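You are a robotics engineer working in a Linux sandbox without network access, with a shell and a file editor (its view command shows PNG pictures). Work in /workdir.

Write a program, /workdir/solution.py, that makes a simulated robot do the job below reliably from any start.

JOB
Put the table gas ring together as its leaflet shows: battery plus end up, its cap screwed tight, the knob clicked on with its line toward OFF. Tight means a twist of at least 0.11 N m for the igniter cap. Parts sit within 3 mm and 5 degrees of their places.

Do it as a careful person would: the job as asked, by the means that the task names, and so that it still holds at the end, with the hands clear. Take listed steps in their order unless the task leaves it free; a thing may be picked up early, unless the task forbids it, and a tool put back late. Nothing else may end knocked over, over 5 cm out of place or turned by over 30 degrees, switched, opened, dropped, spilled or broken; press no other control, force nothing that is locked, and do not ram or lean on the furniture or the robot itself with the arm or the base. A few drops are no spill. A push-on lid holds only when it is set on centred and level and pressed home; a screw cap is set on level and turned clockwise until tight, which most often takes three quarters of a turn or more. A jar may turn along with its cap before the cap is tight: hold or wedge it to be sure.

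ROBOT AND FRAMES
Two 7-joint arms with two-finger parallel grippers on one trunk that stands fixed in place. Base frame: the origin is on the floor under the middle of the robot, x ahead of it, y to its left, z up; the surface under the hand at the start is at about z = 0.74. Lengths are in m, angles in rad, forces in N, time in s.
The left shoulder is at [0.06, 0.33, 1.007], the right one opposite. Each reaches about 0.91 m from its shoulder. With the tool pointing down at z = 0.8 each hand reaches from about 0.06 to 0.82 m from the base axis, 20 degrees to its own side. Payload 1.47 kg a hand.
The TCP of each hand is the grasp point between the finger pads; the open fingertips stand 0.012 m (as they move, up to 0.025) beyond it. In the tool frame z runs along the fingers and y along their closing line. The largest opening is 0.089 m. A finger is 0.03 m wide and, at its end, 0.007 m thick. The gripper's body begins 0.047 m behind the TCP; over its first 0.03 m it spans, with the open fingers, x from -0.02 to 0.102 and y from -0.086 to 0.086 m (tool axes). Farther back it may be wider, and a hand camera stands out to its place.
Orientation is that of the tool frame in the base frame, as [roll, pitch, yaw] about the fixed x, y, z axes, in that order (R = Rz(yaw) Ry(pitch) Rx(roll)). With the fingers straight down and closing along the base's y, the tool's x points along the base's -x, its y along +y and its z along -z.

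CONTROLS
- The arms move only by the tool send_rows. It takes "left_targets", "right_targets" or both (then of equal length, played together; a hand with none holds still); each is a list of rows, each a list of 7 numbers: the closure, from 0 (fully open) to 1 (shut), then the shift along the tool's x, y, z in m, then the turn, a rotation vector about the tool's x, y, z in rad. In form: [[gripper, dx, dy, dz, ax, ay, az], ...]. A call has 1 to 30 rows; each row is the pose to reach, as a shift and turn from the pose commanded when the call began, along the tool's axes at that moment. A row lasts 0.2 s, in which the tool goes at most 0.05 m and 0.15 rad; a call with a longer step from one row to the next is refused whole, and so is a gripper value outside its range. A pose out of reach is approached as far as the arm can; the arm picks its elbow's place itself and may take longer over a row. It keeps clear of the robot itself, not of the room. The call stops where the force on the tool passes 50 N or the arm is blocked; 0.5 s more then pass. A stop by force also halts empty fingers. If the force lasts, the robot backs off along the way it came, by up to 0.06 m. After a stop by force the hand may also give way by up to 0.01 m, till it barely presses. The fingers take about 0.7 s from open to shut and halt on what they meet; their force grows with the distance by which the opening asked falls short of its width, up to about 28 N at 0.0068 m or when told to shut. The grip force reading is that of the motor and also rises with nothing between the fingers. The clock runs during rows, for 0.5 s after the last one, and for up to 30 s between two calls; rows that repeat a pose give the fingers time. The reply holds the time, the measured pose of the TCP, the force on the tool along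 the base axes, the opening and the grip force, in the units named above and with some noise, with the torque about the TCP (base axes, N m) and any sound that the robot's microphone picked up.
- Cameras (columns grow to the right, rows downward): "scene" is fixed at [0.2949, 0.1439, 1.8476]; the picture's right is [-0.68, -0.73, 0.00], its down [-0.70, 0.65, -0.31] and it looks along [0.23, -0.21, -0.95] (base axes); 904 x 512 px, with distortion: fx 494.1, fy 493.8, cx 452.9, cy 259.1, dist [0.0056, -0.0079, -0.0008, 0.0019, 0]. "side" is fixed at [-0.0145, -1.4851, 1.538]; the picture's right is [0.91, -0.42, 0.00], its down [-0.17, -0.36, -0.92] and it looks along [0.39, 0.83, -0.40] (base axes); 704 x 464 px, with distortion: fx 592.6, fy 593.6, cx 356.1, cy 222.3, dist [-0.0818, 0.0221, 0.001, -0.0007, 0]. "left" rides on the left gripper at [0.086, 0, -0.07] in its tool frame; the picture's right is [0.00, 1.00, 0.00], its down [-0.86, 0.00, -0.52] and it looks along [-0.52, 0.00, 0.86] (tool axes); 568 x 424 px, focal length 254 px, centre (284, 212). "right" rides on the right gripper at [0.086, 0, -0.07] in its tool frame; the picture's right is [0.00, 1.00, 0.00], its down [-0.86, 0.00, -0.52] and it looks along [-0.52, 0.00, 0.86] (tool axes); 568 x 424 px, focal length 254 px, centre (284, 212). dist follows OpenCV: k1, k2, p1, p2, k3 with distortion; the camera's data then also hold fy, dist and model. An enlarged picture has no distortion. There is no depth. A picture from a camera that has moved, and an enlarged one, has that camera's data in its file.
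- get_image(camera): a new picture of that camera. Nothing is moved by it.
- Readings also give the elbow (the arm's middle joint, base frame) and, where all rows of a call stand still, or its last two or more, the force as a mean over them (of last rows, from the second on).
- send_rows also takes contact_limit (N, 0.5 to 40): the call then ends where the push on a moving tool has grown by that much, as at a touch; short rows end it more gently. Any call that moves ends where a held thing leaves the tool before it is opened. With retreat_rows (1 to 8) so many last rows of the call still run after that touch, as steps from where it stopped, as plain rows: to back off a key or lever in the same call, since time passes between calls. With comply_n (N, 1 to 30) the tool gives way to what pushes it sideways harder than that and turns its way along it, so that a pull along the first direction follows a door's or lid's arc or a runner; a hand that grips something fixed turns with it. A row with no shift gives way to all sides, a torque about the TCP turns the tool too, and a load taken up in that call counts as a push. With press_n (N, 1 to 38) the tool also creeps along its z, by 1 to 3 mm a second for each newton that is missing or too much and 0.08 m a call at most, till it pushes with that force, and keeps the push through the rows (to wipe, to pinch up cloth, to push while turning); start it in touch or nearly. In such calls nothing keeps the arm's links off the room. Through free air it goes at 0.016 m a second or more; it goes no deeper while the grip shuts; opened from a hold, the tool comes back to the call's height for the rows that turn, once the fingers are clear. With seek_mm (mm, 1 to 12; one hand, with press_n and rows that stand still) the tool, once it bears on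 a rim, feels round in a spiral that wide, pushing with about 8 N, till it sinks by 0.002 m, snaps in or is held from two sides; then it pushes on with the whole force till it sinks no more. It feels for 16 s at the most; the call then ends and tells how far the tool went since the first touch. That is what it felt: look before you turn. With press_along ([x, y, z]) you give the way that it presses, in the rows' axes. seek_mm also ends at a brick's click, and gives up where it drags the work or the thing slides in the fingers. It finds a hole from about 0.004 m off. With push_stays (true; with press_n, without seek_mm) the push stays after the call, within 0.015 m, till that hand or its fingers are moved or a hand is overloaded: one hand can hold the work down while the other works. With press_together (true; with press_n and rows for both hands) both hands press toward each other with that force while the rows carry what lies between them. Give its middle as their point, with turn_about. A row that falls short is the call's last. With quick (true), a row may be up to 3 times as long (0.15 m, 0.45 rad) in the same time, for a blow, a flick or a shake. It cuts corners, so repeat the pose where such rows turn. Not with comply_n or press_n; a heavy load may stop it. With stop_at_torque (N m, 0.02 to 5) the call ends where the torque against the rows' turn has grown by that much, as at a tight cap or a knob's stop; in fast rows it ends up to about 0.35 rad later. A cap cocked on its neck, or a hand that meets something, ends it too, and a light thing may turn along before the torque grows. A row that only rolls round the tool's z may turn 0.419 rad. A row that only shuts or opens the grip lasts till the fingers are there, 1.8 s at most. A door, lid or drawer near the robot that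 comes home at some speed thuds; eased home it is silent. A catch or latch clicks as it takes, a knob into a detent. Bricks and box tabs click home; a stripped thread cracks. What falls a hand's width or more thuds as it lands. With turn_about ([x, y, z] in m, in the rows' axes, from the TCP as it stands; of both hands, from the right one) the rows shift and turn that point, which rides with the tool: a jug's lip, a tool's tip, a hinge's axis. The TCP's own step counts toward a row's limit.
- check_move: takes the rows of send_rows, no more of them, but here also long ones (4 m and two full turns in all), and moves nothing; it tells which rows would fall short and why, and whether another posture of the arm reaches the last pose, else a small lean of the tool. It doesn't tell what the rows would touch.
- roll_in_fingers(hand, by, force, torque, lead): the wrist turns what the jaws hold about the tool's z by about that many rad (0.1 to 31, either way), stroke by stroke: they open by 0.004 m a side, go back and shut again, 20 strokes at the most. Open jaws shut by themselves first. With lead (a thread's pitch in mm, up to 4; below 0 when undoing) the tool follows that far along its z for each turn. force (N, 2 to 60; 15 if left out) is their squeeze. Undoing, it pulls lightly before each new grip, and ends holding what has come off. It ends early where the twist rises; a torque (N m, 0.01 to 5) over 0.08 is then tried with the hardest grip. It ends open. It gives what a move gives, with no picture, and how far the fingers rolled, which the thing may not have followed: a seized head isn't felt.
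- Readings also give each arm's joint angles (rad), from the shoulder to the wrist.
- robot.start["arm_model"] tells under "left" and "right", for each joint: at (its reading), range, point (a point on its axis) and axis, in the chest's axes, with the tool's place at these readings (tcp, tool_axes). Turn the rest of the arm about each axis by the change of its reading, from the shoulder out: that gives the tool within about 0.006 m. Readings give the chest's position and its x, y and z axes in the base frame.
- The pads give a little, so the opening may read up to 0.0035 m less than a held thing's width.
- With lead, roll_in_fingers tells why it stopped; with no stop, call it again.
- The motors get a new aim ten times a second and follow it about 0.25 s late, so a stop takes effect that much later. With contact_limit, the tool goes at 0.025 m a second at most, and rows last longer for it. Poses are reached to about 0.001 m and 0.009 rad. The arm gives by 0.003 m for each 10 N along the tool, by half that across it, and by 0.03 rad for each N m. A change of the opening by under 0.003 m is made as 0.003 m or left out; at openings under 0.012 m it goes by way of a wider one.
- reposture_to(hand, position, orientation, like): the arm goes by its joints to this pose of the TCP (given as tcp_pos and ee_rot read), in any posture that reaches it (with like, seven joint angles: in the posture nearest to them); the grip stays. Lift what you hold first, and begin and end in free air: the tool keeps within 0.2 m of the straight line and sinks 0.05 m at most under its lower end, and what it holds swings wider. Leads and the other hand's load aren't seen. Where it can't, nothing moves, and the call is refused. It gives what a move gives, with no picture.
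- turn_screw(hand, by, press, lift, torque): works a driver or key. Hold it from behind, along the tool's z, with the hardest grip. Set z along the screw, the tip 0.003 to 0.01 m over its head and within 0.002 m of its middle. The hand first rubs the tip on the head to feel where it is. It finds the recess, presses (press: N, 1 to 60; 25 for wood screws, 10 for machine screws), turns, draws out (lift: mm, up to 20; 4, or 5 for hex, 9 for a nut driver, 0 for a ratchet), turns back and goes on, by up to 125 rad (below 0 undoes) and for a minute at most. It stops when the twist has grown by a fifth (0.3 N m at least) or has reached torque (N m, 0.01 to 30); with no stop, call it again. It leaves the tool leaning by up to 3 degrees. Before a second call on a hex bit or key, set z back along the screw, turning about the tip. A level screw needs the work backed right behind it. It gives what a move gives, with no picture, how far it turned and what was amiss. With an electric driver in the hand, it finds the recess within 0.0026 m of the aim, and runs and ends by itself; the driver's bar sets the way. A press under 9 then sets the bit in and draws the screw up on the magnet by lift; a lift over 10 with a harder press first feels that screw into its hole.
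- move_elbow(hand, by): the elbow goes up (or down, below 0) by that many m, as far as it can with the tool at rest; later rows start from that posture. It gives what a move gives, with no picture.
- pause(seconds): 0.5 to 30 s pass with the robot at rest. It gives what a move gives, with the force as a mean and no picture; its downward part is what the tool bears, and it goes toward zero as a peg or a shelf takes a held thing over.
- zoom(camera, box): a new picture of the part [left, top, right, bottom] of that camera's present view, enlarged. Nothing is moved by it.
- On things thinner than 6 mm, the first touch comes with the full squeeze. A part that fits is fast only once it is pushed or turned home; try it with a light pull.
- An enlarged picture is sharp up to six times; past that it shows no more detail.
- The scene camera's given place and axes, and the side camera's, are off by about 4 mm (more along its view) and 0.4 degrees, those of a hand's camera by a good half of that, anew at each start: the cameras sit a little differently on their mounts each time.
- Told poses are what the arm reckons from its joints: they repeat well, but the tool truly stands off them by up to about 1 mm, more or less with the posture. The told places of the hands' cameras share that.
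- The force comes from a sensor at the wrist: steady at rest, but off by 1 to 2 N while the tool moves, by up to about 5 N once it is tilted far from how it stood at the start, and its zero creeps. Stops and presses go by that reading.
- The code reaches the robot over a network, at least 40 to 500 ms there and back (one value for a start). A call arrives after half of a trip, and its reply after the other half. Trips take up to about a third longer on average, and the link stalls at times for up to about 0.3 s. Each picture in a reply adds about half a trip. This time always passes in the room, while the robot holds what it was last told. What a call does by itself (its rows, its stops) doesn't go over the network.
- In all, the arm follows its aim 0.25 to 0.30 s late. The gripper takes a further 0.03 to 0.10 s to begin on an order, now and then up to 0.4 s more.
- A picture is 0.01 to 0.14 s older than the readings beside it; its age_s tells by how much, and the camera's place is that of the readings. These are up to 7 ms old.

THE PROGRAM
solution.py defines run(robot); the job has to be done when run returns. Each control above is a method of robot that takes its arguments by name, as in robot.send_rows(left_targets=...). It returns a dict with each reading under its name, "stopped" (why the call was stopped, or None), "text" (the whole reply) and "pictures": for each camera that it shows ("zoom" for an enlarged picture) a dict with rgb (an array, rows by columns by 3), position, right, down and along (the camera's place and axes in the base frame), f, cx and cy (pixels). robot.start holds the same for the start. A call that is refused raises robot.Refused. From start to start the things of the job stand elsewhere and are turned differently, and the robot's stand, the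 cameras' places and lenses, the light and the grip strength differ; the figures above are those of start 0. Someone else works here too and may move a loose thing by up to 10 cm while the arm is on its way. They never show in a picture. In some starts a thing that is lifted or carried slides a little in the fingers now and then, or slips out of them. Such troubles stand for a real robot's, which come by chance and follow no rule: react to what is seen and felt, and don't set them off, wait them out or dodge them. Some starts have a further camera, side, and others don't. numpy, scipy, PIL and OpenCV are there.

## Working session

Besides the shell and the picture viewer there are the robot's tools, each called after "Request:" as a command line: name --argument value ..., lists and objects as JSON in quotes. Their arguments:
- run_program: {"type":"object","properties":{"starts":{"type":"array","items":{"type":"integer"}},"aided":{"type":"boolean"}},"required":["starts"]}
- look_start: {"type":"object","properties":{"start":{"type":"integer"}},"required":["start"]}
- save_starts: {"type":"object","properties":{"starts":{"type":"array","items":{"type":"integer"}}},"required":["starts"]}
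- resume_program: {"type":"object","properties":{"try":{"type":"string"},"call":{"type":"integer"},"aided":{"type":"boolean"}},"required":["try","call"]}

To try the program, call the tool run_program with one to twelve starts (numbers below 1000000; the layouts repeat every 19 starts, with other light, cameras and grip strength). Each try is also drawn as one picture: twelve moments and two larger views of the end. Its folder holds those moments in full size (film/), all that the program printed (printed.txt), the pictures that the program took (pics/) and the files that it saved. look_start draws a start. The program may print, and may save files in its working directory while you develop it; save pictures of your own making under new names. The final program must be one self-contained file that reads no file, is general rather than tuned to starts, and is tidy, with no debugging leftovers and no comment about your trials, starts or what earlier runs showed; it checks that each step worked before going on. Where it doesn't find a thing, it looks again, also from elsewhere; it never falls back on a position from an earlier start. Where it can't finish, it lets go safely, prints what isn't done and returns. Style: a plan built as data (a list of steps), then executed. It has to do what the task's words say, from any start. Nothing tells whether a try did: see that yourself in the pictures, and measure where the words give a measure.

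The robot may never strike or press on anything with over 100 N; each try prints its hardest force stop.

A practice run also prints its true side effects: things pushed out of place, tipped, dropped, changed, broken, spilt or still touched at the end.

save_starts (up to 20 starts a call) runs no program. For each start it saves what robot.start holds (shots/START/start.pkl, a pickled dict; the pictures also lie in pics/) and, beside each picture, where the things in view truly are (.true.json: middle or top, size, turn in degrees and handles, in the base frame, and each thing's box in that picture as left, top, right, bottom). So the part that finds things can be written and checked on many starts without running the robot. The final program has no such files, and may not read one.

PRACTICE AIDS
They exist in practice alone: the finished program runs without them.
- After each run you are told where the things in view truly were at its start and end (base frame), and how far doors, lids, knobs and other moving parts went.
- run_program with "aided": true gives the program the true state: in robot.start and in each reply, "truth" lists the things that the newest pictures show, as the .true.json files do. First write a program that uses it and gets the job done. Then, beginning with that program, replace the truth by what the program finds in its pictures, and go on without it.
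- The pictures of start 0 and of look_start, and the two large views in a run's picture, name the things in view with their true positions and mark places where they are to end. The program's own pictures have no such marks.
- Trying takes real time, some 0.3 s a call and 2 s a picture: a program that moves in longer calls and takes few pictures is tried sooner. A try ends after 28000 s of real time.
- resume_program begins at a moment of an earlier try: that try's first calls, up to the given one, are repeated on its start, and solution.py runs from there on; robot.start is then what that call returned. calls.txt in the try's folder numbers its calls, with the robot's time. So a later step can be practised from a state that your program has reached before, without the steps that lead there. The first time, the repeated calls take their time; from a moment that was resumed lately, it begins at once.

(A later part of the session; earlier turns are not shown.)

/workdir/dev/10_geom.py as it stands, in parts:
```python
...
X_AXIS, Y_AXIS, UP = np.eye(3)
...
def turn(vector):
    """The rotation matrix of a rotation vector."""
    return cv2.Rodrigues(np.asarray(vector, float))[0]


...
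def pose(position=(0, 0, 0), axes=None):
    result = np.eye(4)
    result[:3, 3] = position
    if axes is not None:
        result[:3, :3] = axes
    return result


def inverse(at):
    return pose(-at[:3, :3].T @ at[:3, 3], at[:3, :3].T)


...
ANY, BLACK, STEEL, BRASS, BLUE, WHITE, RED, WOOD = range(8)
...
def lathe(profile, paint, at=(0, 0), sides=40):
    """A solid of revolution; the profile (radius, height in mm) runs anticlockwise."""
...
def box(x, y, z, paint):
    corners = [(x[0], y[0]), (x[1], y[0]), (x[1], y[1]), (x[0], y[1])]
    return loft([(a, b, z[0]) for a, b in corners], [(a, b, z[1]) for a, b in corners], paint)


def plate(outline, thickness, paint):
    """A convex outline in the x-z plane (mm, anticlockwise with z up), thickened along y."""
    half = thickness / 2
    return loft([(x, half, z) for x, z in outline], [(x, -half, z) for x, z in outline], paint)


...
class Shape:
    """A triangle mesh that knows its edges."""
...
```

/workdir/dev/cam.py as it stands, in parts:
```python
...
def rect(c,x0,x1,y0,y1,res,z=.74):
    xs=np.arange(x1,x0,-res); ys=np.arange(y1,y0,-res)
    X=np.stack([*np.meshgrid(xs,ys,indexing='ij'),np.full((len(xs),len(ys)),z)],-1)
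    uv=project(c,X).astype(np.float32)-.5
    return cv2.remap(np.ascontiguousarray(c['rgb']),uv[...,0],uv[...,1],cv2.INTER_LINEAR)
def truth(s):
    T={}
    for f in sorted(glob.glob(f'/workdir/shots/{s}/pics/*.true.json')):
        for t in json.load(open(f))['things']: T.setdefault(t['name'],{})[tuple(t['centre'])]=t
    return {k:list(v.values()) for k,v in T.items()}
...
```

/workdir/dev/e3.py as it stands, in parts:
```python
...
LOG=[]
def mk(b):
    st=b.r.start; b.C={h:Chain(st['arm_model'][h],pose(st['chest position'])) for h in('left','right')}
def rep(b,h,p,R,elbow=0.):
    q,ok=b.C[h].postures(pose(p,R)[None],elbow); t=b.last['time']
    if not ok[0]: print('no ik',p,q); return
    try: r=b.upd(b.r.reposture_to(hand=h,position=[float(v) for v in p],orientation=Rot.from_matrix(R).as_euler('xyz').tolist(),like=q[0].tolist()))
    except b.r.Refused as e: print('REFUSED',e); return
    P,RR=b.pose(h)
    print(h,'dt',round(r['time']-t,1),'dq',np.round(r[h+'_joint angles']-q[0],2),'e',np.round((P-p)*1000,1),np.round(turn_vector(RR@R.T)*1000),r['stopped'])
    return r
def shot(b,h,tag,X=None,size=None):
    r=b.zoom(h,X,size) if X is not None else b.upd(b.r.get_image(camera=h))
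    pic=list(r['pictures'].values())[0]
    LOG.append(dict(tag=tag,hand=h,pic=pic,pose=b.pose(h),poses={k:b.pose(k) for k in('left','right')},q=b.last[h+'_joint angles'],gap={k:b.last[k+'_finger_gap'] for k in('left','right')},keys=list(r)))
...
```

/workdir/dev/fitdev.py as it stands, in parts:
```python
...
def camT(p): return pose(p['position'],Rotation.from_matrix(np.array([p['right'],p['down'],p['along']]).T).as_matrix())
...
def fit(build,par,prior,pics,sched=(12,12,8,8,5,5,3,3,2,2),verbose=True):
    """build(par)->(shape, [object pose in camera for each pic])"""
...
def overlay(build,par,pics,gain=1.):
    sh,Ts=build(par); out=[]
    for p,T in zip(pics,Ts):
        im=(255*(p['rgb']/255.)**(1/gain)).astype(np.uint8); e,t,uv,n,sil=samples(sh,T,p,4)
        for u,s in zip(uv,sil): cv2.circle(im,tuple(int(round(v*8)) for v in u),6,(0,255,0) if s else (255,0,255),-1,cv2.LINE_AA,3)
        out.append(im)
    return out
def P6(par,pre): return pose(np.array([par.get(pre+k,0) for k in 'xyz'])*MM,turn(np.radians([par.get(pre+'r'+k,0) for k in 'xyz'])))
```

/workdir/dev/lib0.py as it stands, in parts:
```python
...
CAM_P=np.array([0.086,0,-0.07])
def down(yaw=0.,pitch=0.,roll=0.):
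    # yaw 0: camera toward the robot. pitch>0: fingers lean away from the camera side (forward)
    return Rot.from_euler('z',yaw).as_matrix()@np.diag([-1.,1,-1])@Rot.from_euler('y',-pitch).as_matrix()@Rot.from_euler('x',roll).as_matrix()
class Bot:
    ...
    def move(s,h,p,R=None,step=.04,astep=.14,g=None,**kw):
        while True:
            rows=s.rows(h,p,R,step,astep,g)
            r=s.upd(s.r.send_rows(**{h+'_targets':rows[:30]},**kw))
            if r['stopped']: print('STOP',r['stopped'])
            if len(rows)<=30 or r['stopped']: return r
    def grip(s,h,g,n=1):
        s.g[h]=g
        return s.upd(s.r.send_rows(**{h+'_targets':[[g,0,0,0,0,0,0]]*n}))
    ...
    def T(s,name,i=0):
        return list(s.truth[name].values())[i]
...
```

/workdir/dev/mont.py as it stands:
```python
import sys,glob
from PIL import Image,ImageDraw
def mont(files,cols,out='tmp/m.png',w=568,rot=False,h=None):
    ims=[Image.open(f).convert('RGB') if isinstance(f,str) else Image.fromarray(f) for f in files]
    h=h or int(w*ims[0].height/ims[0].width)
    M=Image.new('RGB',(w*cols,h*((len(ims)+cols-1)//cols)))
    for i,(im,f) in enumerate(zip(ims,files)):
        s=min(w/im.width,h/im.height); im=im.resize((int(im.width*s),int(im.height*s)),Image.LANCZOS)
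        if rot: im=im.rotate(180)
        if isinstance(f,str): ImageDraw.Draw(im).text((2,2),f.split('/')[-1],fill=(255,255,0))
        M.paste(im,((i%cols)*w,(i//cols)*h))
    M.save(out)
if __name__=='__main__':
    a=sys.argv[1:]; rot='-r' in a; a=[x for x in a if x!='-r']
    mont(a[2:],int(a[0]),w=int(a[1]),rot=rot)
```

View /workdir/tmp/m.png

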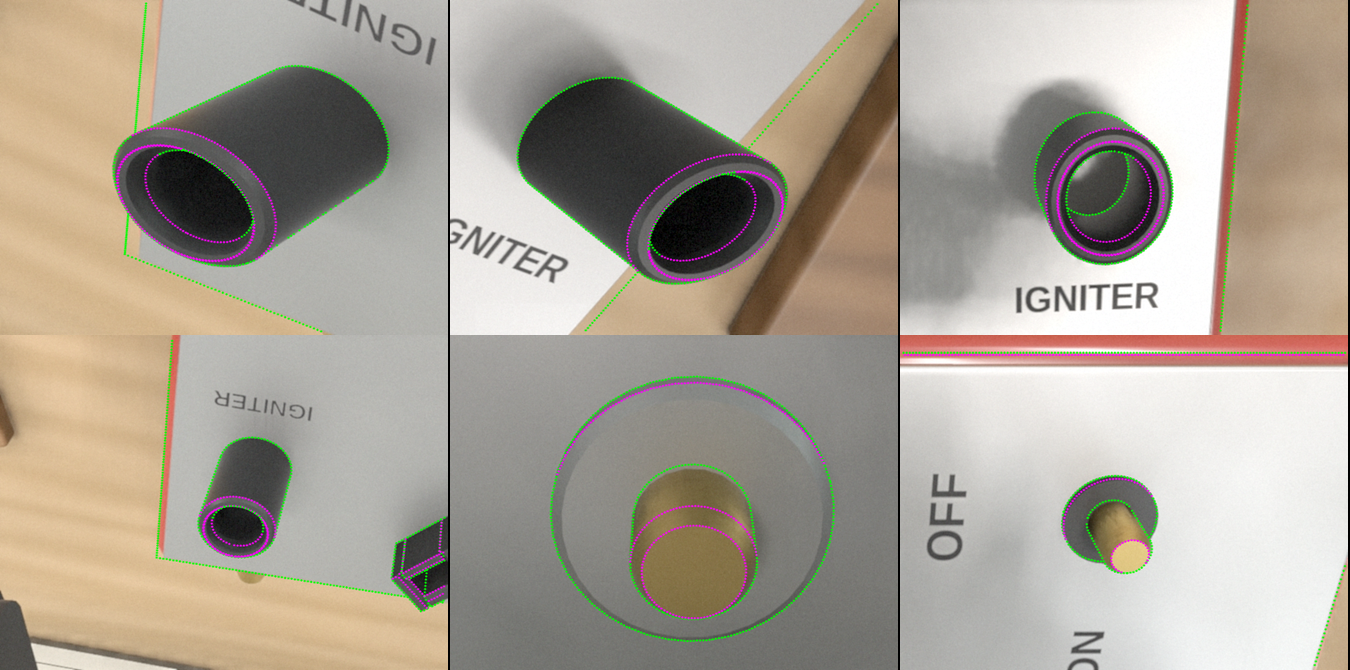

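View /workdir/tmp/m2.png

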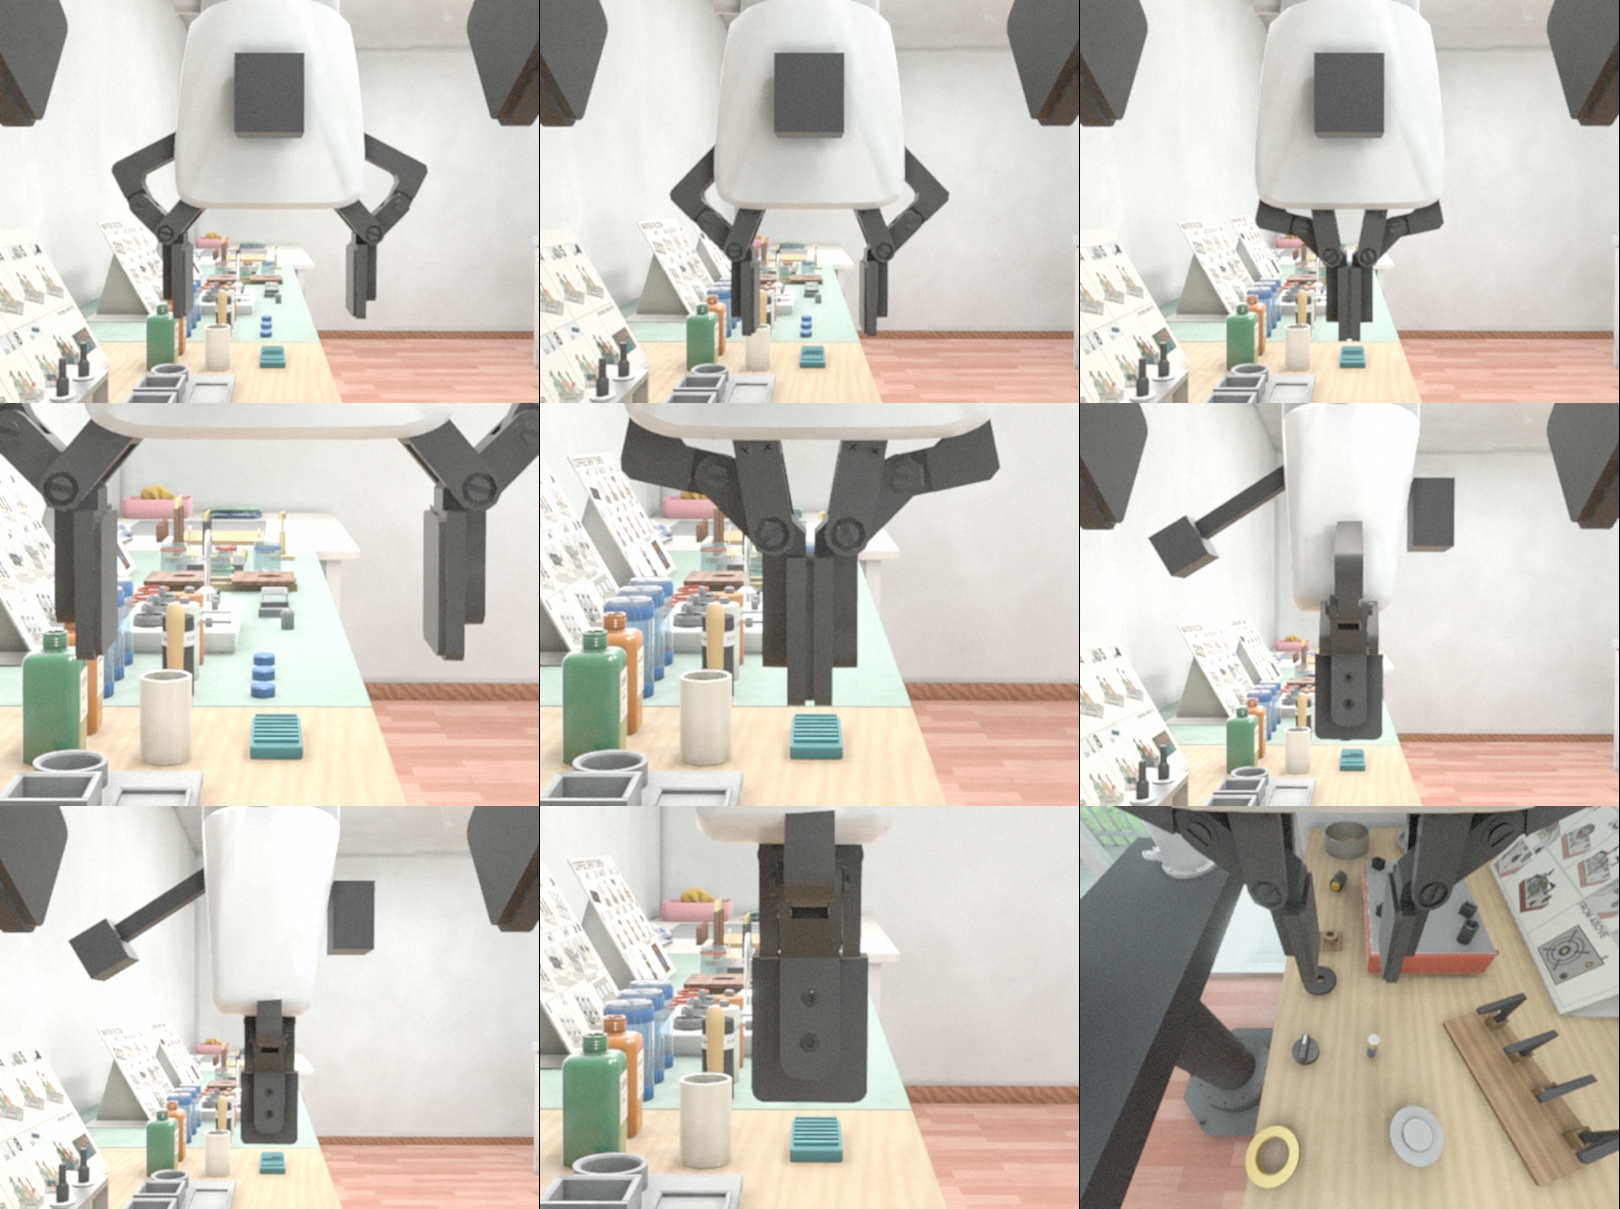

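```bash
cd /workdir
python3 - <<'E'
s=open('/workdir/dev/e3.py').read()
s=s[:s.index('def run')].replace("    print(h,'dt'","    0 and print(h,'dt'")
s+='''
def tip(g): return .012-.04204+np.sqrt(.055**2-(g/2-.00894)**2)
def run(robot):
    b=Bot(robot); mk(b)
    X=np.array([.45,-.15,1.0])
    def watch(h,pitch,sg=1):
        R=down(-1.57*sg,pitch); rep(b,h,X+[0,0,-.02]-R@np.array([-.5171,0,.856])*.3-R@CAM_P,R,0)
    jobs=[('burner body',.058,.022,0.3,0),('brass flame ring',.058,.006,.3,0),('black burner cap',.057,.007,.3,0),('small brass crown',.027,.012,.3,0),('gas knob',.012,.018,-.087+1.571,0),('igniter cap',.03,.008,None,0),('pot support',.008,.078,np.radians(18)+np.pi,1)]
    for n,w,zt,yaw,i in jobs:
        t=b.T(n,i); c=np.array(t['centre']); c[2]=.74+zt+tip(w)
        if n=='igniter cap': yaw=np.radians(t['yaw'])+1.571
        if n=='gas knob': yaw=np.radians(t['yaw'])+1.571*3
        R=down(yaw)
        rep(b,'left',[.35,.38,1.1],down(0)) if c[1]>-.1 or n=='burner body' else 0
        rep(b,'right',c+[0,0,.12],R); b.grip('right',max(0,1-(w+.025)/.089),2); shot(b,'right',n+' table',t['centre'],.13)
        if n in('igniter cap','gas knob'):
            pickle.dump(LOG,open('log.pkl','wb'))
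            if n=='igniter cap': continue
        b.move('right',c+[0,0,.03],R); b.move('right',c,R,step=.01,contact_limit=8); b.grip('right',1,1); print(n,b.st('right')[:150])
        b.move('right',c+[0,0,.12],R,step=.03); b.grip('right',1,3); print('   ',b.last['right_wrist_force'],b.last['right_finger_gap'])
        rep(b,'right',X,down(1.57 if n!='pot support' else 3.14)); shot(b,'right',n+' own',X-[0,0,.03],.1); watch('left',1.03); b.grip('right',1,1)
        sz=.13 if n=='pot support' else .085
        shot(b,'left',n,X-[0,0,.05 if n=='pot support' else .025],sz)
        R2=down(1.57,.9) if n!='pot support' else down(2.4)
        rep(b,'right',X,R2); b.grip('right',1,1); shot(b,'left',n,X+R2[:,2]*(.05 if n=='pot support' else .025),sz)
        if c[1]>-.1: rep(b,'left',[.35,.38,1.1],down(0))
        rep(b,'right',c+[0,0,.12],R); b.move('right',c+[0,0,.04],R); b.move('right',c+[0,0,.001],R,step=.01,contact_limit=5); b.grip('right',max(0,1-(w+.02)/.089),1); b.move('right',c+[0,0,.12],R)
        rep(b,'right',[.4,-.25,1.0],down(1.57))
    pickle.dump(LOG,open('log.pkl','wb'))
'''
open('/workdir/dev/e4.py','w').write(s)
E
cat dev/10_geom.py dev/30_chain.py dev/lib0.py dev/e4.py > solution.py; python3 - <<'E'
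import pickle,sys
sys.path.insert(0,'/workdir/dev')
from mont import mont
import os; os.chdir('/workdir')
from cam import *
ims=[]
for s in [0,2,5,7,14,16]:
    st=pickle.load(open(f'shots/{s}/start.pkl','rb')); T=truth(s)
    for n in ['gas knob','igniter cap']:
        t=T[n][0]; c=t['centre']; 
        im=rect(st['pictures']['scene'],c[0]-.04,c[0]+.04,c[1]-.04,c[1]+.04,.0005,c[2]); a=np.radians(t['yaw'])
        cv2.line(im,(80,80),(int(80-70*np.sin(a)),int(80-70*np.cos(a))),(255,0,0)); ims.append(im)
mont(ims,6,w=160)
E
```

```text
(no output)
```

View /workdir/tmp/m.png

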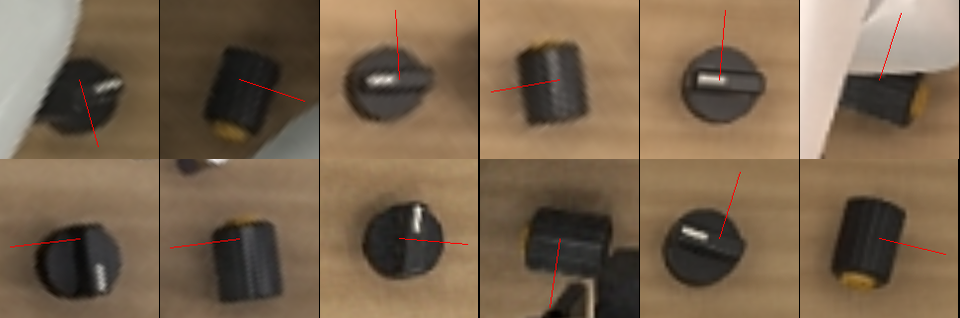

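Request:
run_program --starts '[5]' --aided true

```text
start 5: the program ran to its end; ended at 238 s after 141 calls; force stops 0; side effects: none; picture: runs/006_start5/film.png
truly, at the start (base frame, m): drip pan middle [0.656, 0.412, 0.748], turned -89.0 degrees; burner body middle [0.524, -0.266, 0.758], turned 138.0 degrees; brass flame ring middle [0.365, -0.285, 0.747], turned -140.0 degrees; black burner cap middle [0.401, -0.038, 0.747], turned 107.0 degrees; small brass crown middle [0.362, 0.139, 0.751], turned -150.0 degrees; wind shield ring middle [0.444, 0.409, 0.76], turned 158.0 degrees; pot support middle [0.637, -0.129, 0.789], turned 18.0 degrees; pot support middle [0.653, -0.178, 0.789], turned 18.0 degrees; pot support middle [0.669, -0.228, 0.789], turned 18.0 degrees; pot support middle [0.685, -0.277, 0.789], turned 18.0 degrees; battery middle [0.481, -0.162, 0.765], turned 141.0 degrees; igniter cap middle [0.426, 0.231, 0.755], turned -19.0 degrees; gas knob middle [0.389, -0.161, 0.754], turned -5.0 degrees; wooden cell stand middle [0.415, 0.06, 0.75], turned -90.0 degrees; table gas ring middle [0.591, 0.11, 0.784], turned -90.0 degrees; wooden drying block middle [0.666, -0.201, 0.754], turned -72.0 degrees
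truly, at the end (base frame, m): drip pan middle [0.656, 0.412, 0.748], turned -89.0 degrees; burner body middle [0.525, -0.265, 0.758], turned 137.0 degrees; brass flame ring middle [0.364, -0.285, 0.747], turned -141.0 degrees; black burner cap middle [0.465, -0.155, 0.747], turned 52.0 degrees; small brass crown middle [0.361, 0.139, 0.751], turned -150.0 degrees; wind shield ring middle [0.444, 0.409, 0.76], turned 158.0 degrees; pot support middle [0.632, -0.131, 0.789], turned 19.0 degrees; pot support middle [0.649, -0.18, 0.789], turned 19.0 degrees; pot support middle [0.666, -0.229, 0.789], turned 19.0 degrees; pot support middle [0.683, -0.278, 0.789], turned 19.0 degrees; battery middle [0.567, -0.212, 0.747], turned -117.0 degrees; igniter cap middle [0.426, 0.231, 0.755], turned -19.0 degrees; gas knob middle [0.389, -0.16, 0.754], turned -5.0 degrees; wooden cell stand middle [0.415, 0.06, 0.75], turned -90.0 degrees; table gas ring middle [0.591, 0.11, 0.784], turned -90.0 degrees; pump head middle [0.436, -0.435, 0.751], turned -90.0 degrees
burner body t=19.8 p=[0.5235, -0.2661, 0.7827] r=[-3.14, -0.004, -2.843] F=[-0.1, -0.1, 0.1] T=[0.01, -0.03, 0.01] gap=0.0575 gf=27.9 q=[0.18, 0.304, -0.042, 2.24
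    [-0.4, 0.1, -1.3] 0.0575
brass flame ring t=49.1 p=[0.3653, -0.2849, 0.767] r=[3.138, 0.006, -2.841] F=[-0.4, 0.2, -0.2] T=[-0.03, -0.06, 0.0] gap=0.0575 gf=27.6 q=[0.108, -0.068, 0.038, 2.829
    [-0.2, 0.1, -1.3] 0.0575
black burner cap t=83.4 p=[0.4011, -0.0381, 0.7681] r=[3.14, 0.002, -2.843] F=[-0.3, -0.4, 0.2] T=[0.04, -0.06, 0.0] gap=0.0568 gf=27.8 q=[0.656, 0.291, 0.049, 2.328, 
    [-0.2, 0.0, -1.2] 0.0568
small brass crown t=130.0 p=[0.362, 0.1386, 0.7773] r=[3.136, 0.002, -2.841] F=[-0.3, 0.0, 0.1] T=[0.02, -0.04, 0.01] gap=0.0265 gf=28.1 q=[0.937, 0.545, 0.066, 1.88, -
    [-0.4, 0.1, -0.8] 0.0265
gas knob t=174.4 p=[0.3887, -0.1611, 0.7832] r=[3.14, 0.003, 1.478] F=[-0.3, -0.4, 0.2] T=[0.05, -0.04, 0.02] gap=0.012 gf=28.1 q=[0.515, 0.047, -0.038, 2.613,
    [-0.3, 0.0, -0.4] 0.012
pot support t=217.5 p=[0.6529, -0.1776, 0.8429] r=[3.141, -0.002, 0.314] F=[-0.2, 0.4, 0.4] T=[0.03, -0.02, 0.03] gap=0.008 gf=27.9 q=[0.246, 0.602, 0.009, 1.567,
    [-0.2, -0.1, -0.9] 0.008
STOP stopped in row 4 (right hand): the force on the tool changed by as much as was asked; the commanded pose now lies on the row's line, as far along as the tool got
```

```bash
cd /workdir; cat > /tmp/c.py <<'E'
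import pickle,sys
sys.path.insert(0,'dev')
from mont import mont
L=pickle.load(open('runs/006_start5/log.pkl','rb'))
print([l['tag'] for l in L])
mont([l['pic']['rgb'] for l in L if 'table' not in l['tag']],6,'tmp/m2.png',w=320,rot=True)
E
python3 /tmp/c.py
```

```text
['burner body table', 'burner body own', 'burner body', 'burner body', 'brass flame ring table', 'brass flame ring own', 'brass flame ring', 'brass flame ring', 'black burner cap table', 'black burner cap own', 'black burner cap', 'black burner cap', 'small brass crown table', 'small brass crown own', 'small brass crown', 'small brass crown', 'gas knob table', 'gas knob own', 'gas knob', 'gas knob', 'igniter cap table', 'pot support table', 'pot support own', 'pot support', 'pot support']
```

View /workdir/tmp/m2.png

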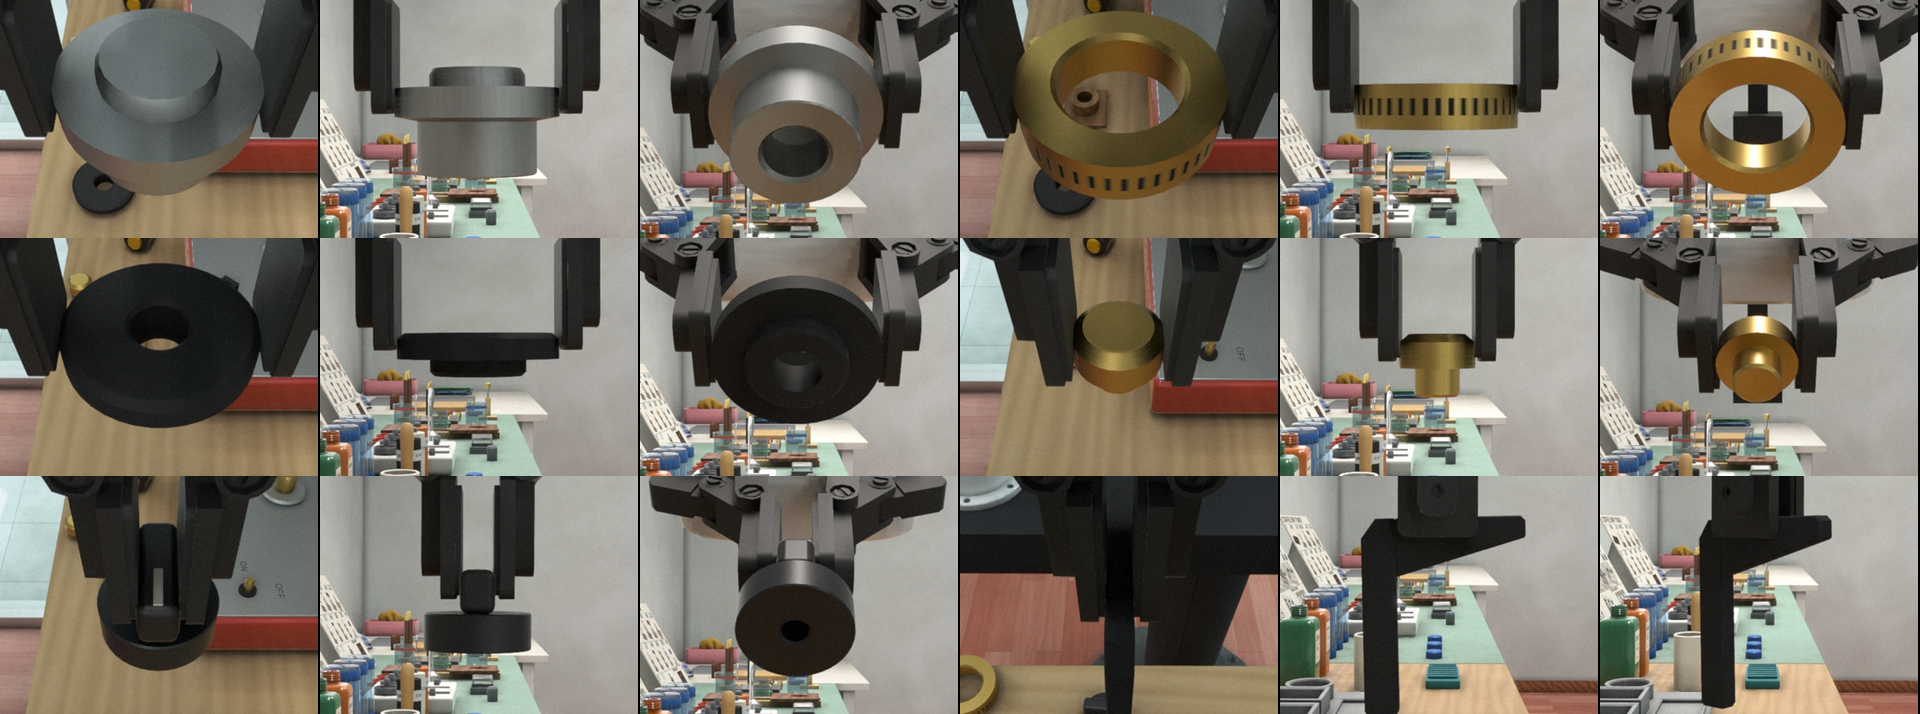

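```bash
cd /workdir; sed -n '45,72p' runs/006_start5/calls.txt; ls runs/006_start5/film; python3 dev/mont.py 3 600 $(ls runs/006_start5/film/* | sed -n '5,7p')
```

```text
45 68.9 s reposture_to
46 71.7 s reposture_to
47 77.5 s reposture_to
48 78.7 s send_rows
49 78.7 s zoom
50 79.9 s send_rows
51 81.7 s send_rows
52 83.4 s send_rows
53 84.9 s send_rows
54 86.1 s send_rows
55 92.2 s reposture_to
56 92.2 s zoom
57 95.0 s reposture_to
58 95.9 s send_rows
59 95.9 s zoom
60 97.8 s reposture_to
61 98.6 s send_rows
62 98.7 s zoom
63 101.6 s reposture_to
64 105.2 s reposture_to
65 107.6 s send_rows
66 109.7 s send_rows
67 111.1 s send_rows
68 112.4 s send_rows
69 118.2 s reposture_to
70 119.0 s reposture_to
71 124.4 s reposture_to
72 125.6 s send_rows
00_0s.png
01_20s.png
02_34s.png
03_51s.png
04_72s.png
05_92s.png
06_105s.png
07_124s.png
08_147s.png
09_181s.png
10_203s.png
11_238s.png
```

View /workdir/tmp/m.png

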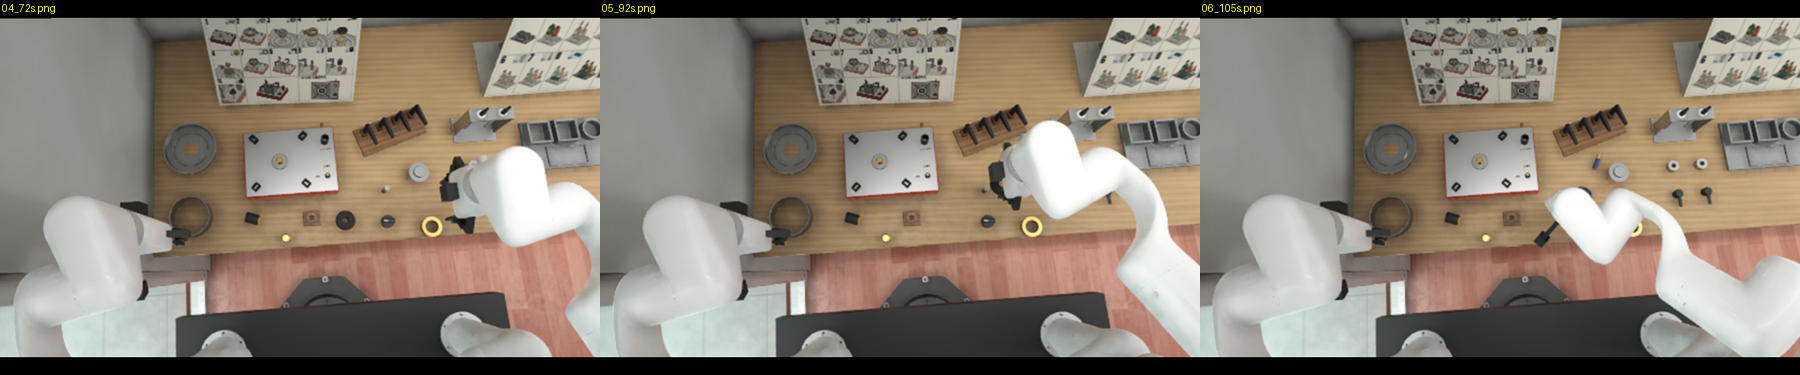

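```bash
cd /workdir; cat > /tmp/h.py <<'E'
exec(open('/workdir/dev/fitdev.py').read())
L=pickle.load(open('runs/006_start5/log.pkl','rb'))
def tip(g): return .012-.04204+np.sqrt(.055**2-(g/2-.00894)**2)
E_={'left':pose((-.0014,0,.0006)),'right':pose()}
out=[]
def go(name,mk,par,fixed,w,zt,yaw=0,extra={}):
    S=[l for l in L if l['tag']==name]; pics=[l['pic'] for l in S]; K=list(par)
    H=pose((0,0,tip(w)+zt),np.diag([-1.,1,-1])@turn(UP*yaw))
    def build(q):
        return Shape(*mk(q)),[inverse(camT(l['pic'])@E_['left'])@pose(*l['poses']['right'])@H@P6(q,f'v{i}') for i,l in enumerate(S)]
    pr={}
    for i in range(2):
        for k in 'xyz': par[f'v{i}{k}']=0;par[f'v{i}r{k}']=0;pr[f'v{i}{k}']=1.5;pr[f'v{i}r{k}']=1.
    print(name); par=fit(build,par,pr,pics,(16,12,12,8,6),verbose=False)
    pr.update({k:1 for k in K if k not in fixed}); par=fit(build,par,pr,pics,(8,8,6,6,4,4,3,2,2),verbose=False)
    print({k:round(float(par[k]),2) for k in K},[round(float(par['v0'+k]),1) for k in['x','y','z','rx','ry']])
    out.extend(overlay(build,par,pics,1.6))
go('burner body',lambda q:[lathe([(q['bc'],0),(q['r1'],0),(q['r1'],q['h1']),(q['R'],q['h1']),(q['R'],q['h2']),(q['r2'],q['h2']),(q['r2'],q['h3']),(q['r3'],q['H']),(0,q['H']),(0,20),(q['b'],20),(q['b'],q['bz'])],STEEL)],
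 dict(bc=12,r1=21,h1=19,R=28.8,h2=29.5,r2=16.8,h3=34,r3=15.3,H=37,b=10.5,bz=2),['R'],.0575,.022)
go('brass flame ring',lambda q:[lathe([(q['c0'],0),(q['R'],0),(q['R'],q['H']),(q['c1'],q['H']),(q['b'],q['z1']),(q['b'],q['z0'])],BRASS)],dict(c0=19,R=28.8,H=15,c1=19,b=17.4,z1=13,z0=2),['R'],.0575,.006)
go('black burner cap',lambda q:[lathe([(q['b'],0),(q['r0'],0),(q['r1'],q['z0']),(q['r1'],q['h']),(q['R'],q['h']),(q['R'],q['z1']),(q['r2'],q['H']),(q['bc'],q['H']),(q['b'],13)],BLACK)],dict(b=8.3,r0=15.5,r1=16.8,z0=2,h=6,R=28.45,z1=13.5,r2=26.5,H=15,bc=9.8),['R'],.057,.007)
go('small brass crown',lambda q:[lathe([(0,0),(q['r0'],0),(q['r1'],q['z0']),(q['r1'],q['h']),(q['R'],q['h']),(q['R'],q['z1']),(q['r2'],q['H']),(0,q['H'])],BRASS)],dict(r0=6.5,r1=7.8,z0=1.5,h=10,R=13.3,z1=19,r2=10.5,H=22),['R'],.0265,.012)
go('gas knob',lambda q:[lathe([(q['b'],0),(q['R'],0),(q['R'],q['h']),(0,q['h']),(0,12),(q['b'],12)],BLACK),box((-q['l'],q['l']),(-6,6),(q['h'],q['H']),BLACK)],dict(b=5,R=18.6,h=13,l=18,H=28),['R'],.012,.018)
go('pot support',lambda q:[plate([(q['p0']+q['c'],0),(q['p1']-q['c'],0),(q['p1'],q['c']),(q['p1'],q['z1']),(q['x1'],q['H']),(q['p0'],q['H']),(q['p0'],q['c'])],8,BLACK),plate([(q['p0'],q['z2']),(q['p0'],q['H']),(q['t0'],q['H']),(q['t0']-1,q['H']-3),(q['t0']-.5,q['z3'])],8,BLACK)],
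 dict(p0=18,p1=32,c=1.5,z1=72,x1=26,H=80,z2=60,t0=-35,z3=73),['H','p1'],.008,.071,np.pi)
mont(out,4,w=480,rot=True)
E
python3 /tmp/h.py
```

```text
burner body
{'bc': 11.83, 'r1': 20.72, 'h1': 19.48, 'R': 28.8, 'h2': 29.51, 'r2': 16.67, 'h3': 36.39, 'r3': 15.27, 'H': 36.54, 'b': 11.17, 'bz': 1.97} [2.1, 1.9, -0.3, 0.1, -0.9]
brass flame ring
{'c0': 18.77, 'R': 28.8, 'H': 14.87, 'c1': 18.64, 'b': 17.58, 'z1': 13.39, 'z0': 1.57} [-2.3, 1.6, -0.9, -0.1, 0.0]
black burner cap
{'b': 8.35, 'r0': 16.09, 'r1': 17.18, 'z0': 1.65, 'h': 5.75, 'R': 28.45, 'z1': 14.46, 'r2': 26.5, 'H': 13.69, 'bc': 10.19} [-4.1, 0.5, -1.9, 0.1, 3.8]
small brass crown
{'r0': 6.99, 'r1': 7.84, 'z0': 0.65, 'h': 10.08, 'R': 13.3, 'z1': 18.95, 'r2': 10.14, 'H': 21.88} [-1.3, 1.4, -2.0, 0.0, -1.1]
gas knob
{'b': 4.3, 'R': 18.6, 'h': 12.71, 'l': 15.96, 'H': 27.56} [-1.2, 1.6, -1.3, 0.1, -2.0]
pot support
{'p0': 18.2, 'p1': 32.0, 'c': 0.43, 'z1': 72.09, 'x1': 26.06, 'H': 80.0, 'z2': 56.44, 't0': -34.29, 'z3': 71.37} [-4.3, -2.8, -2.4, 0.3, 1.5]
```

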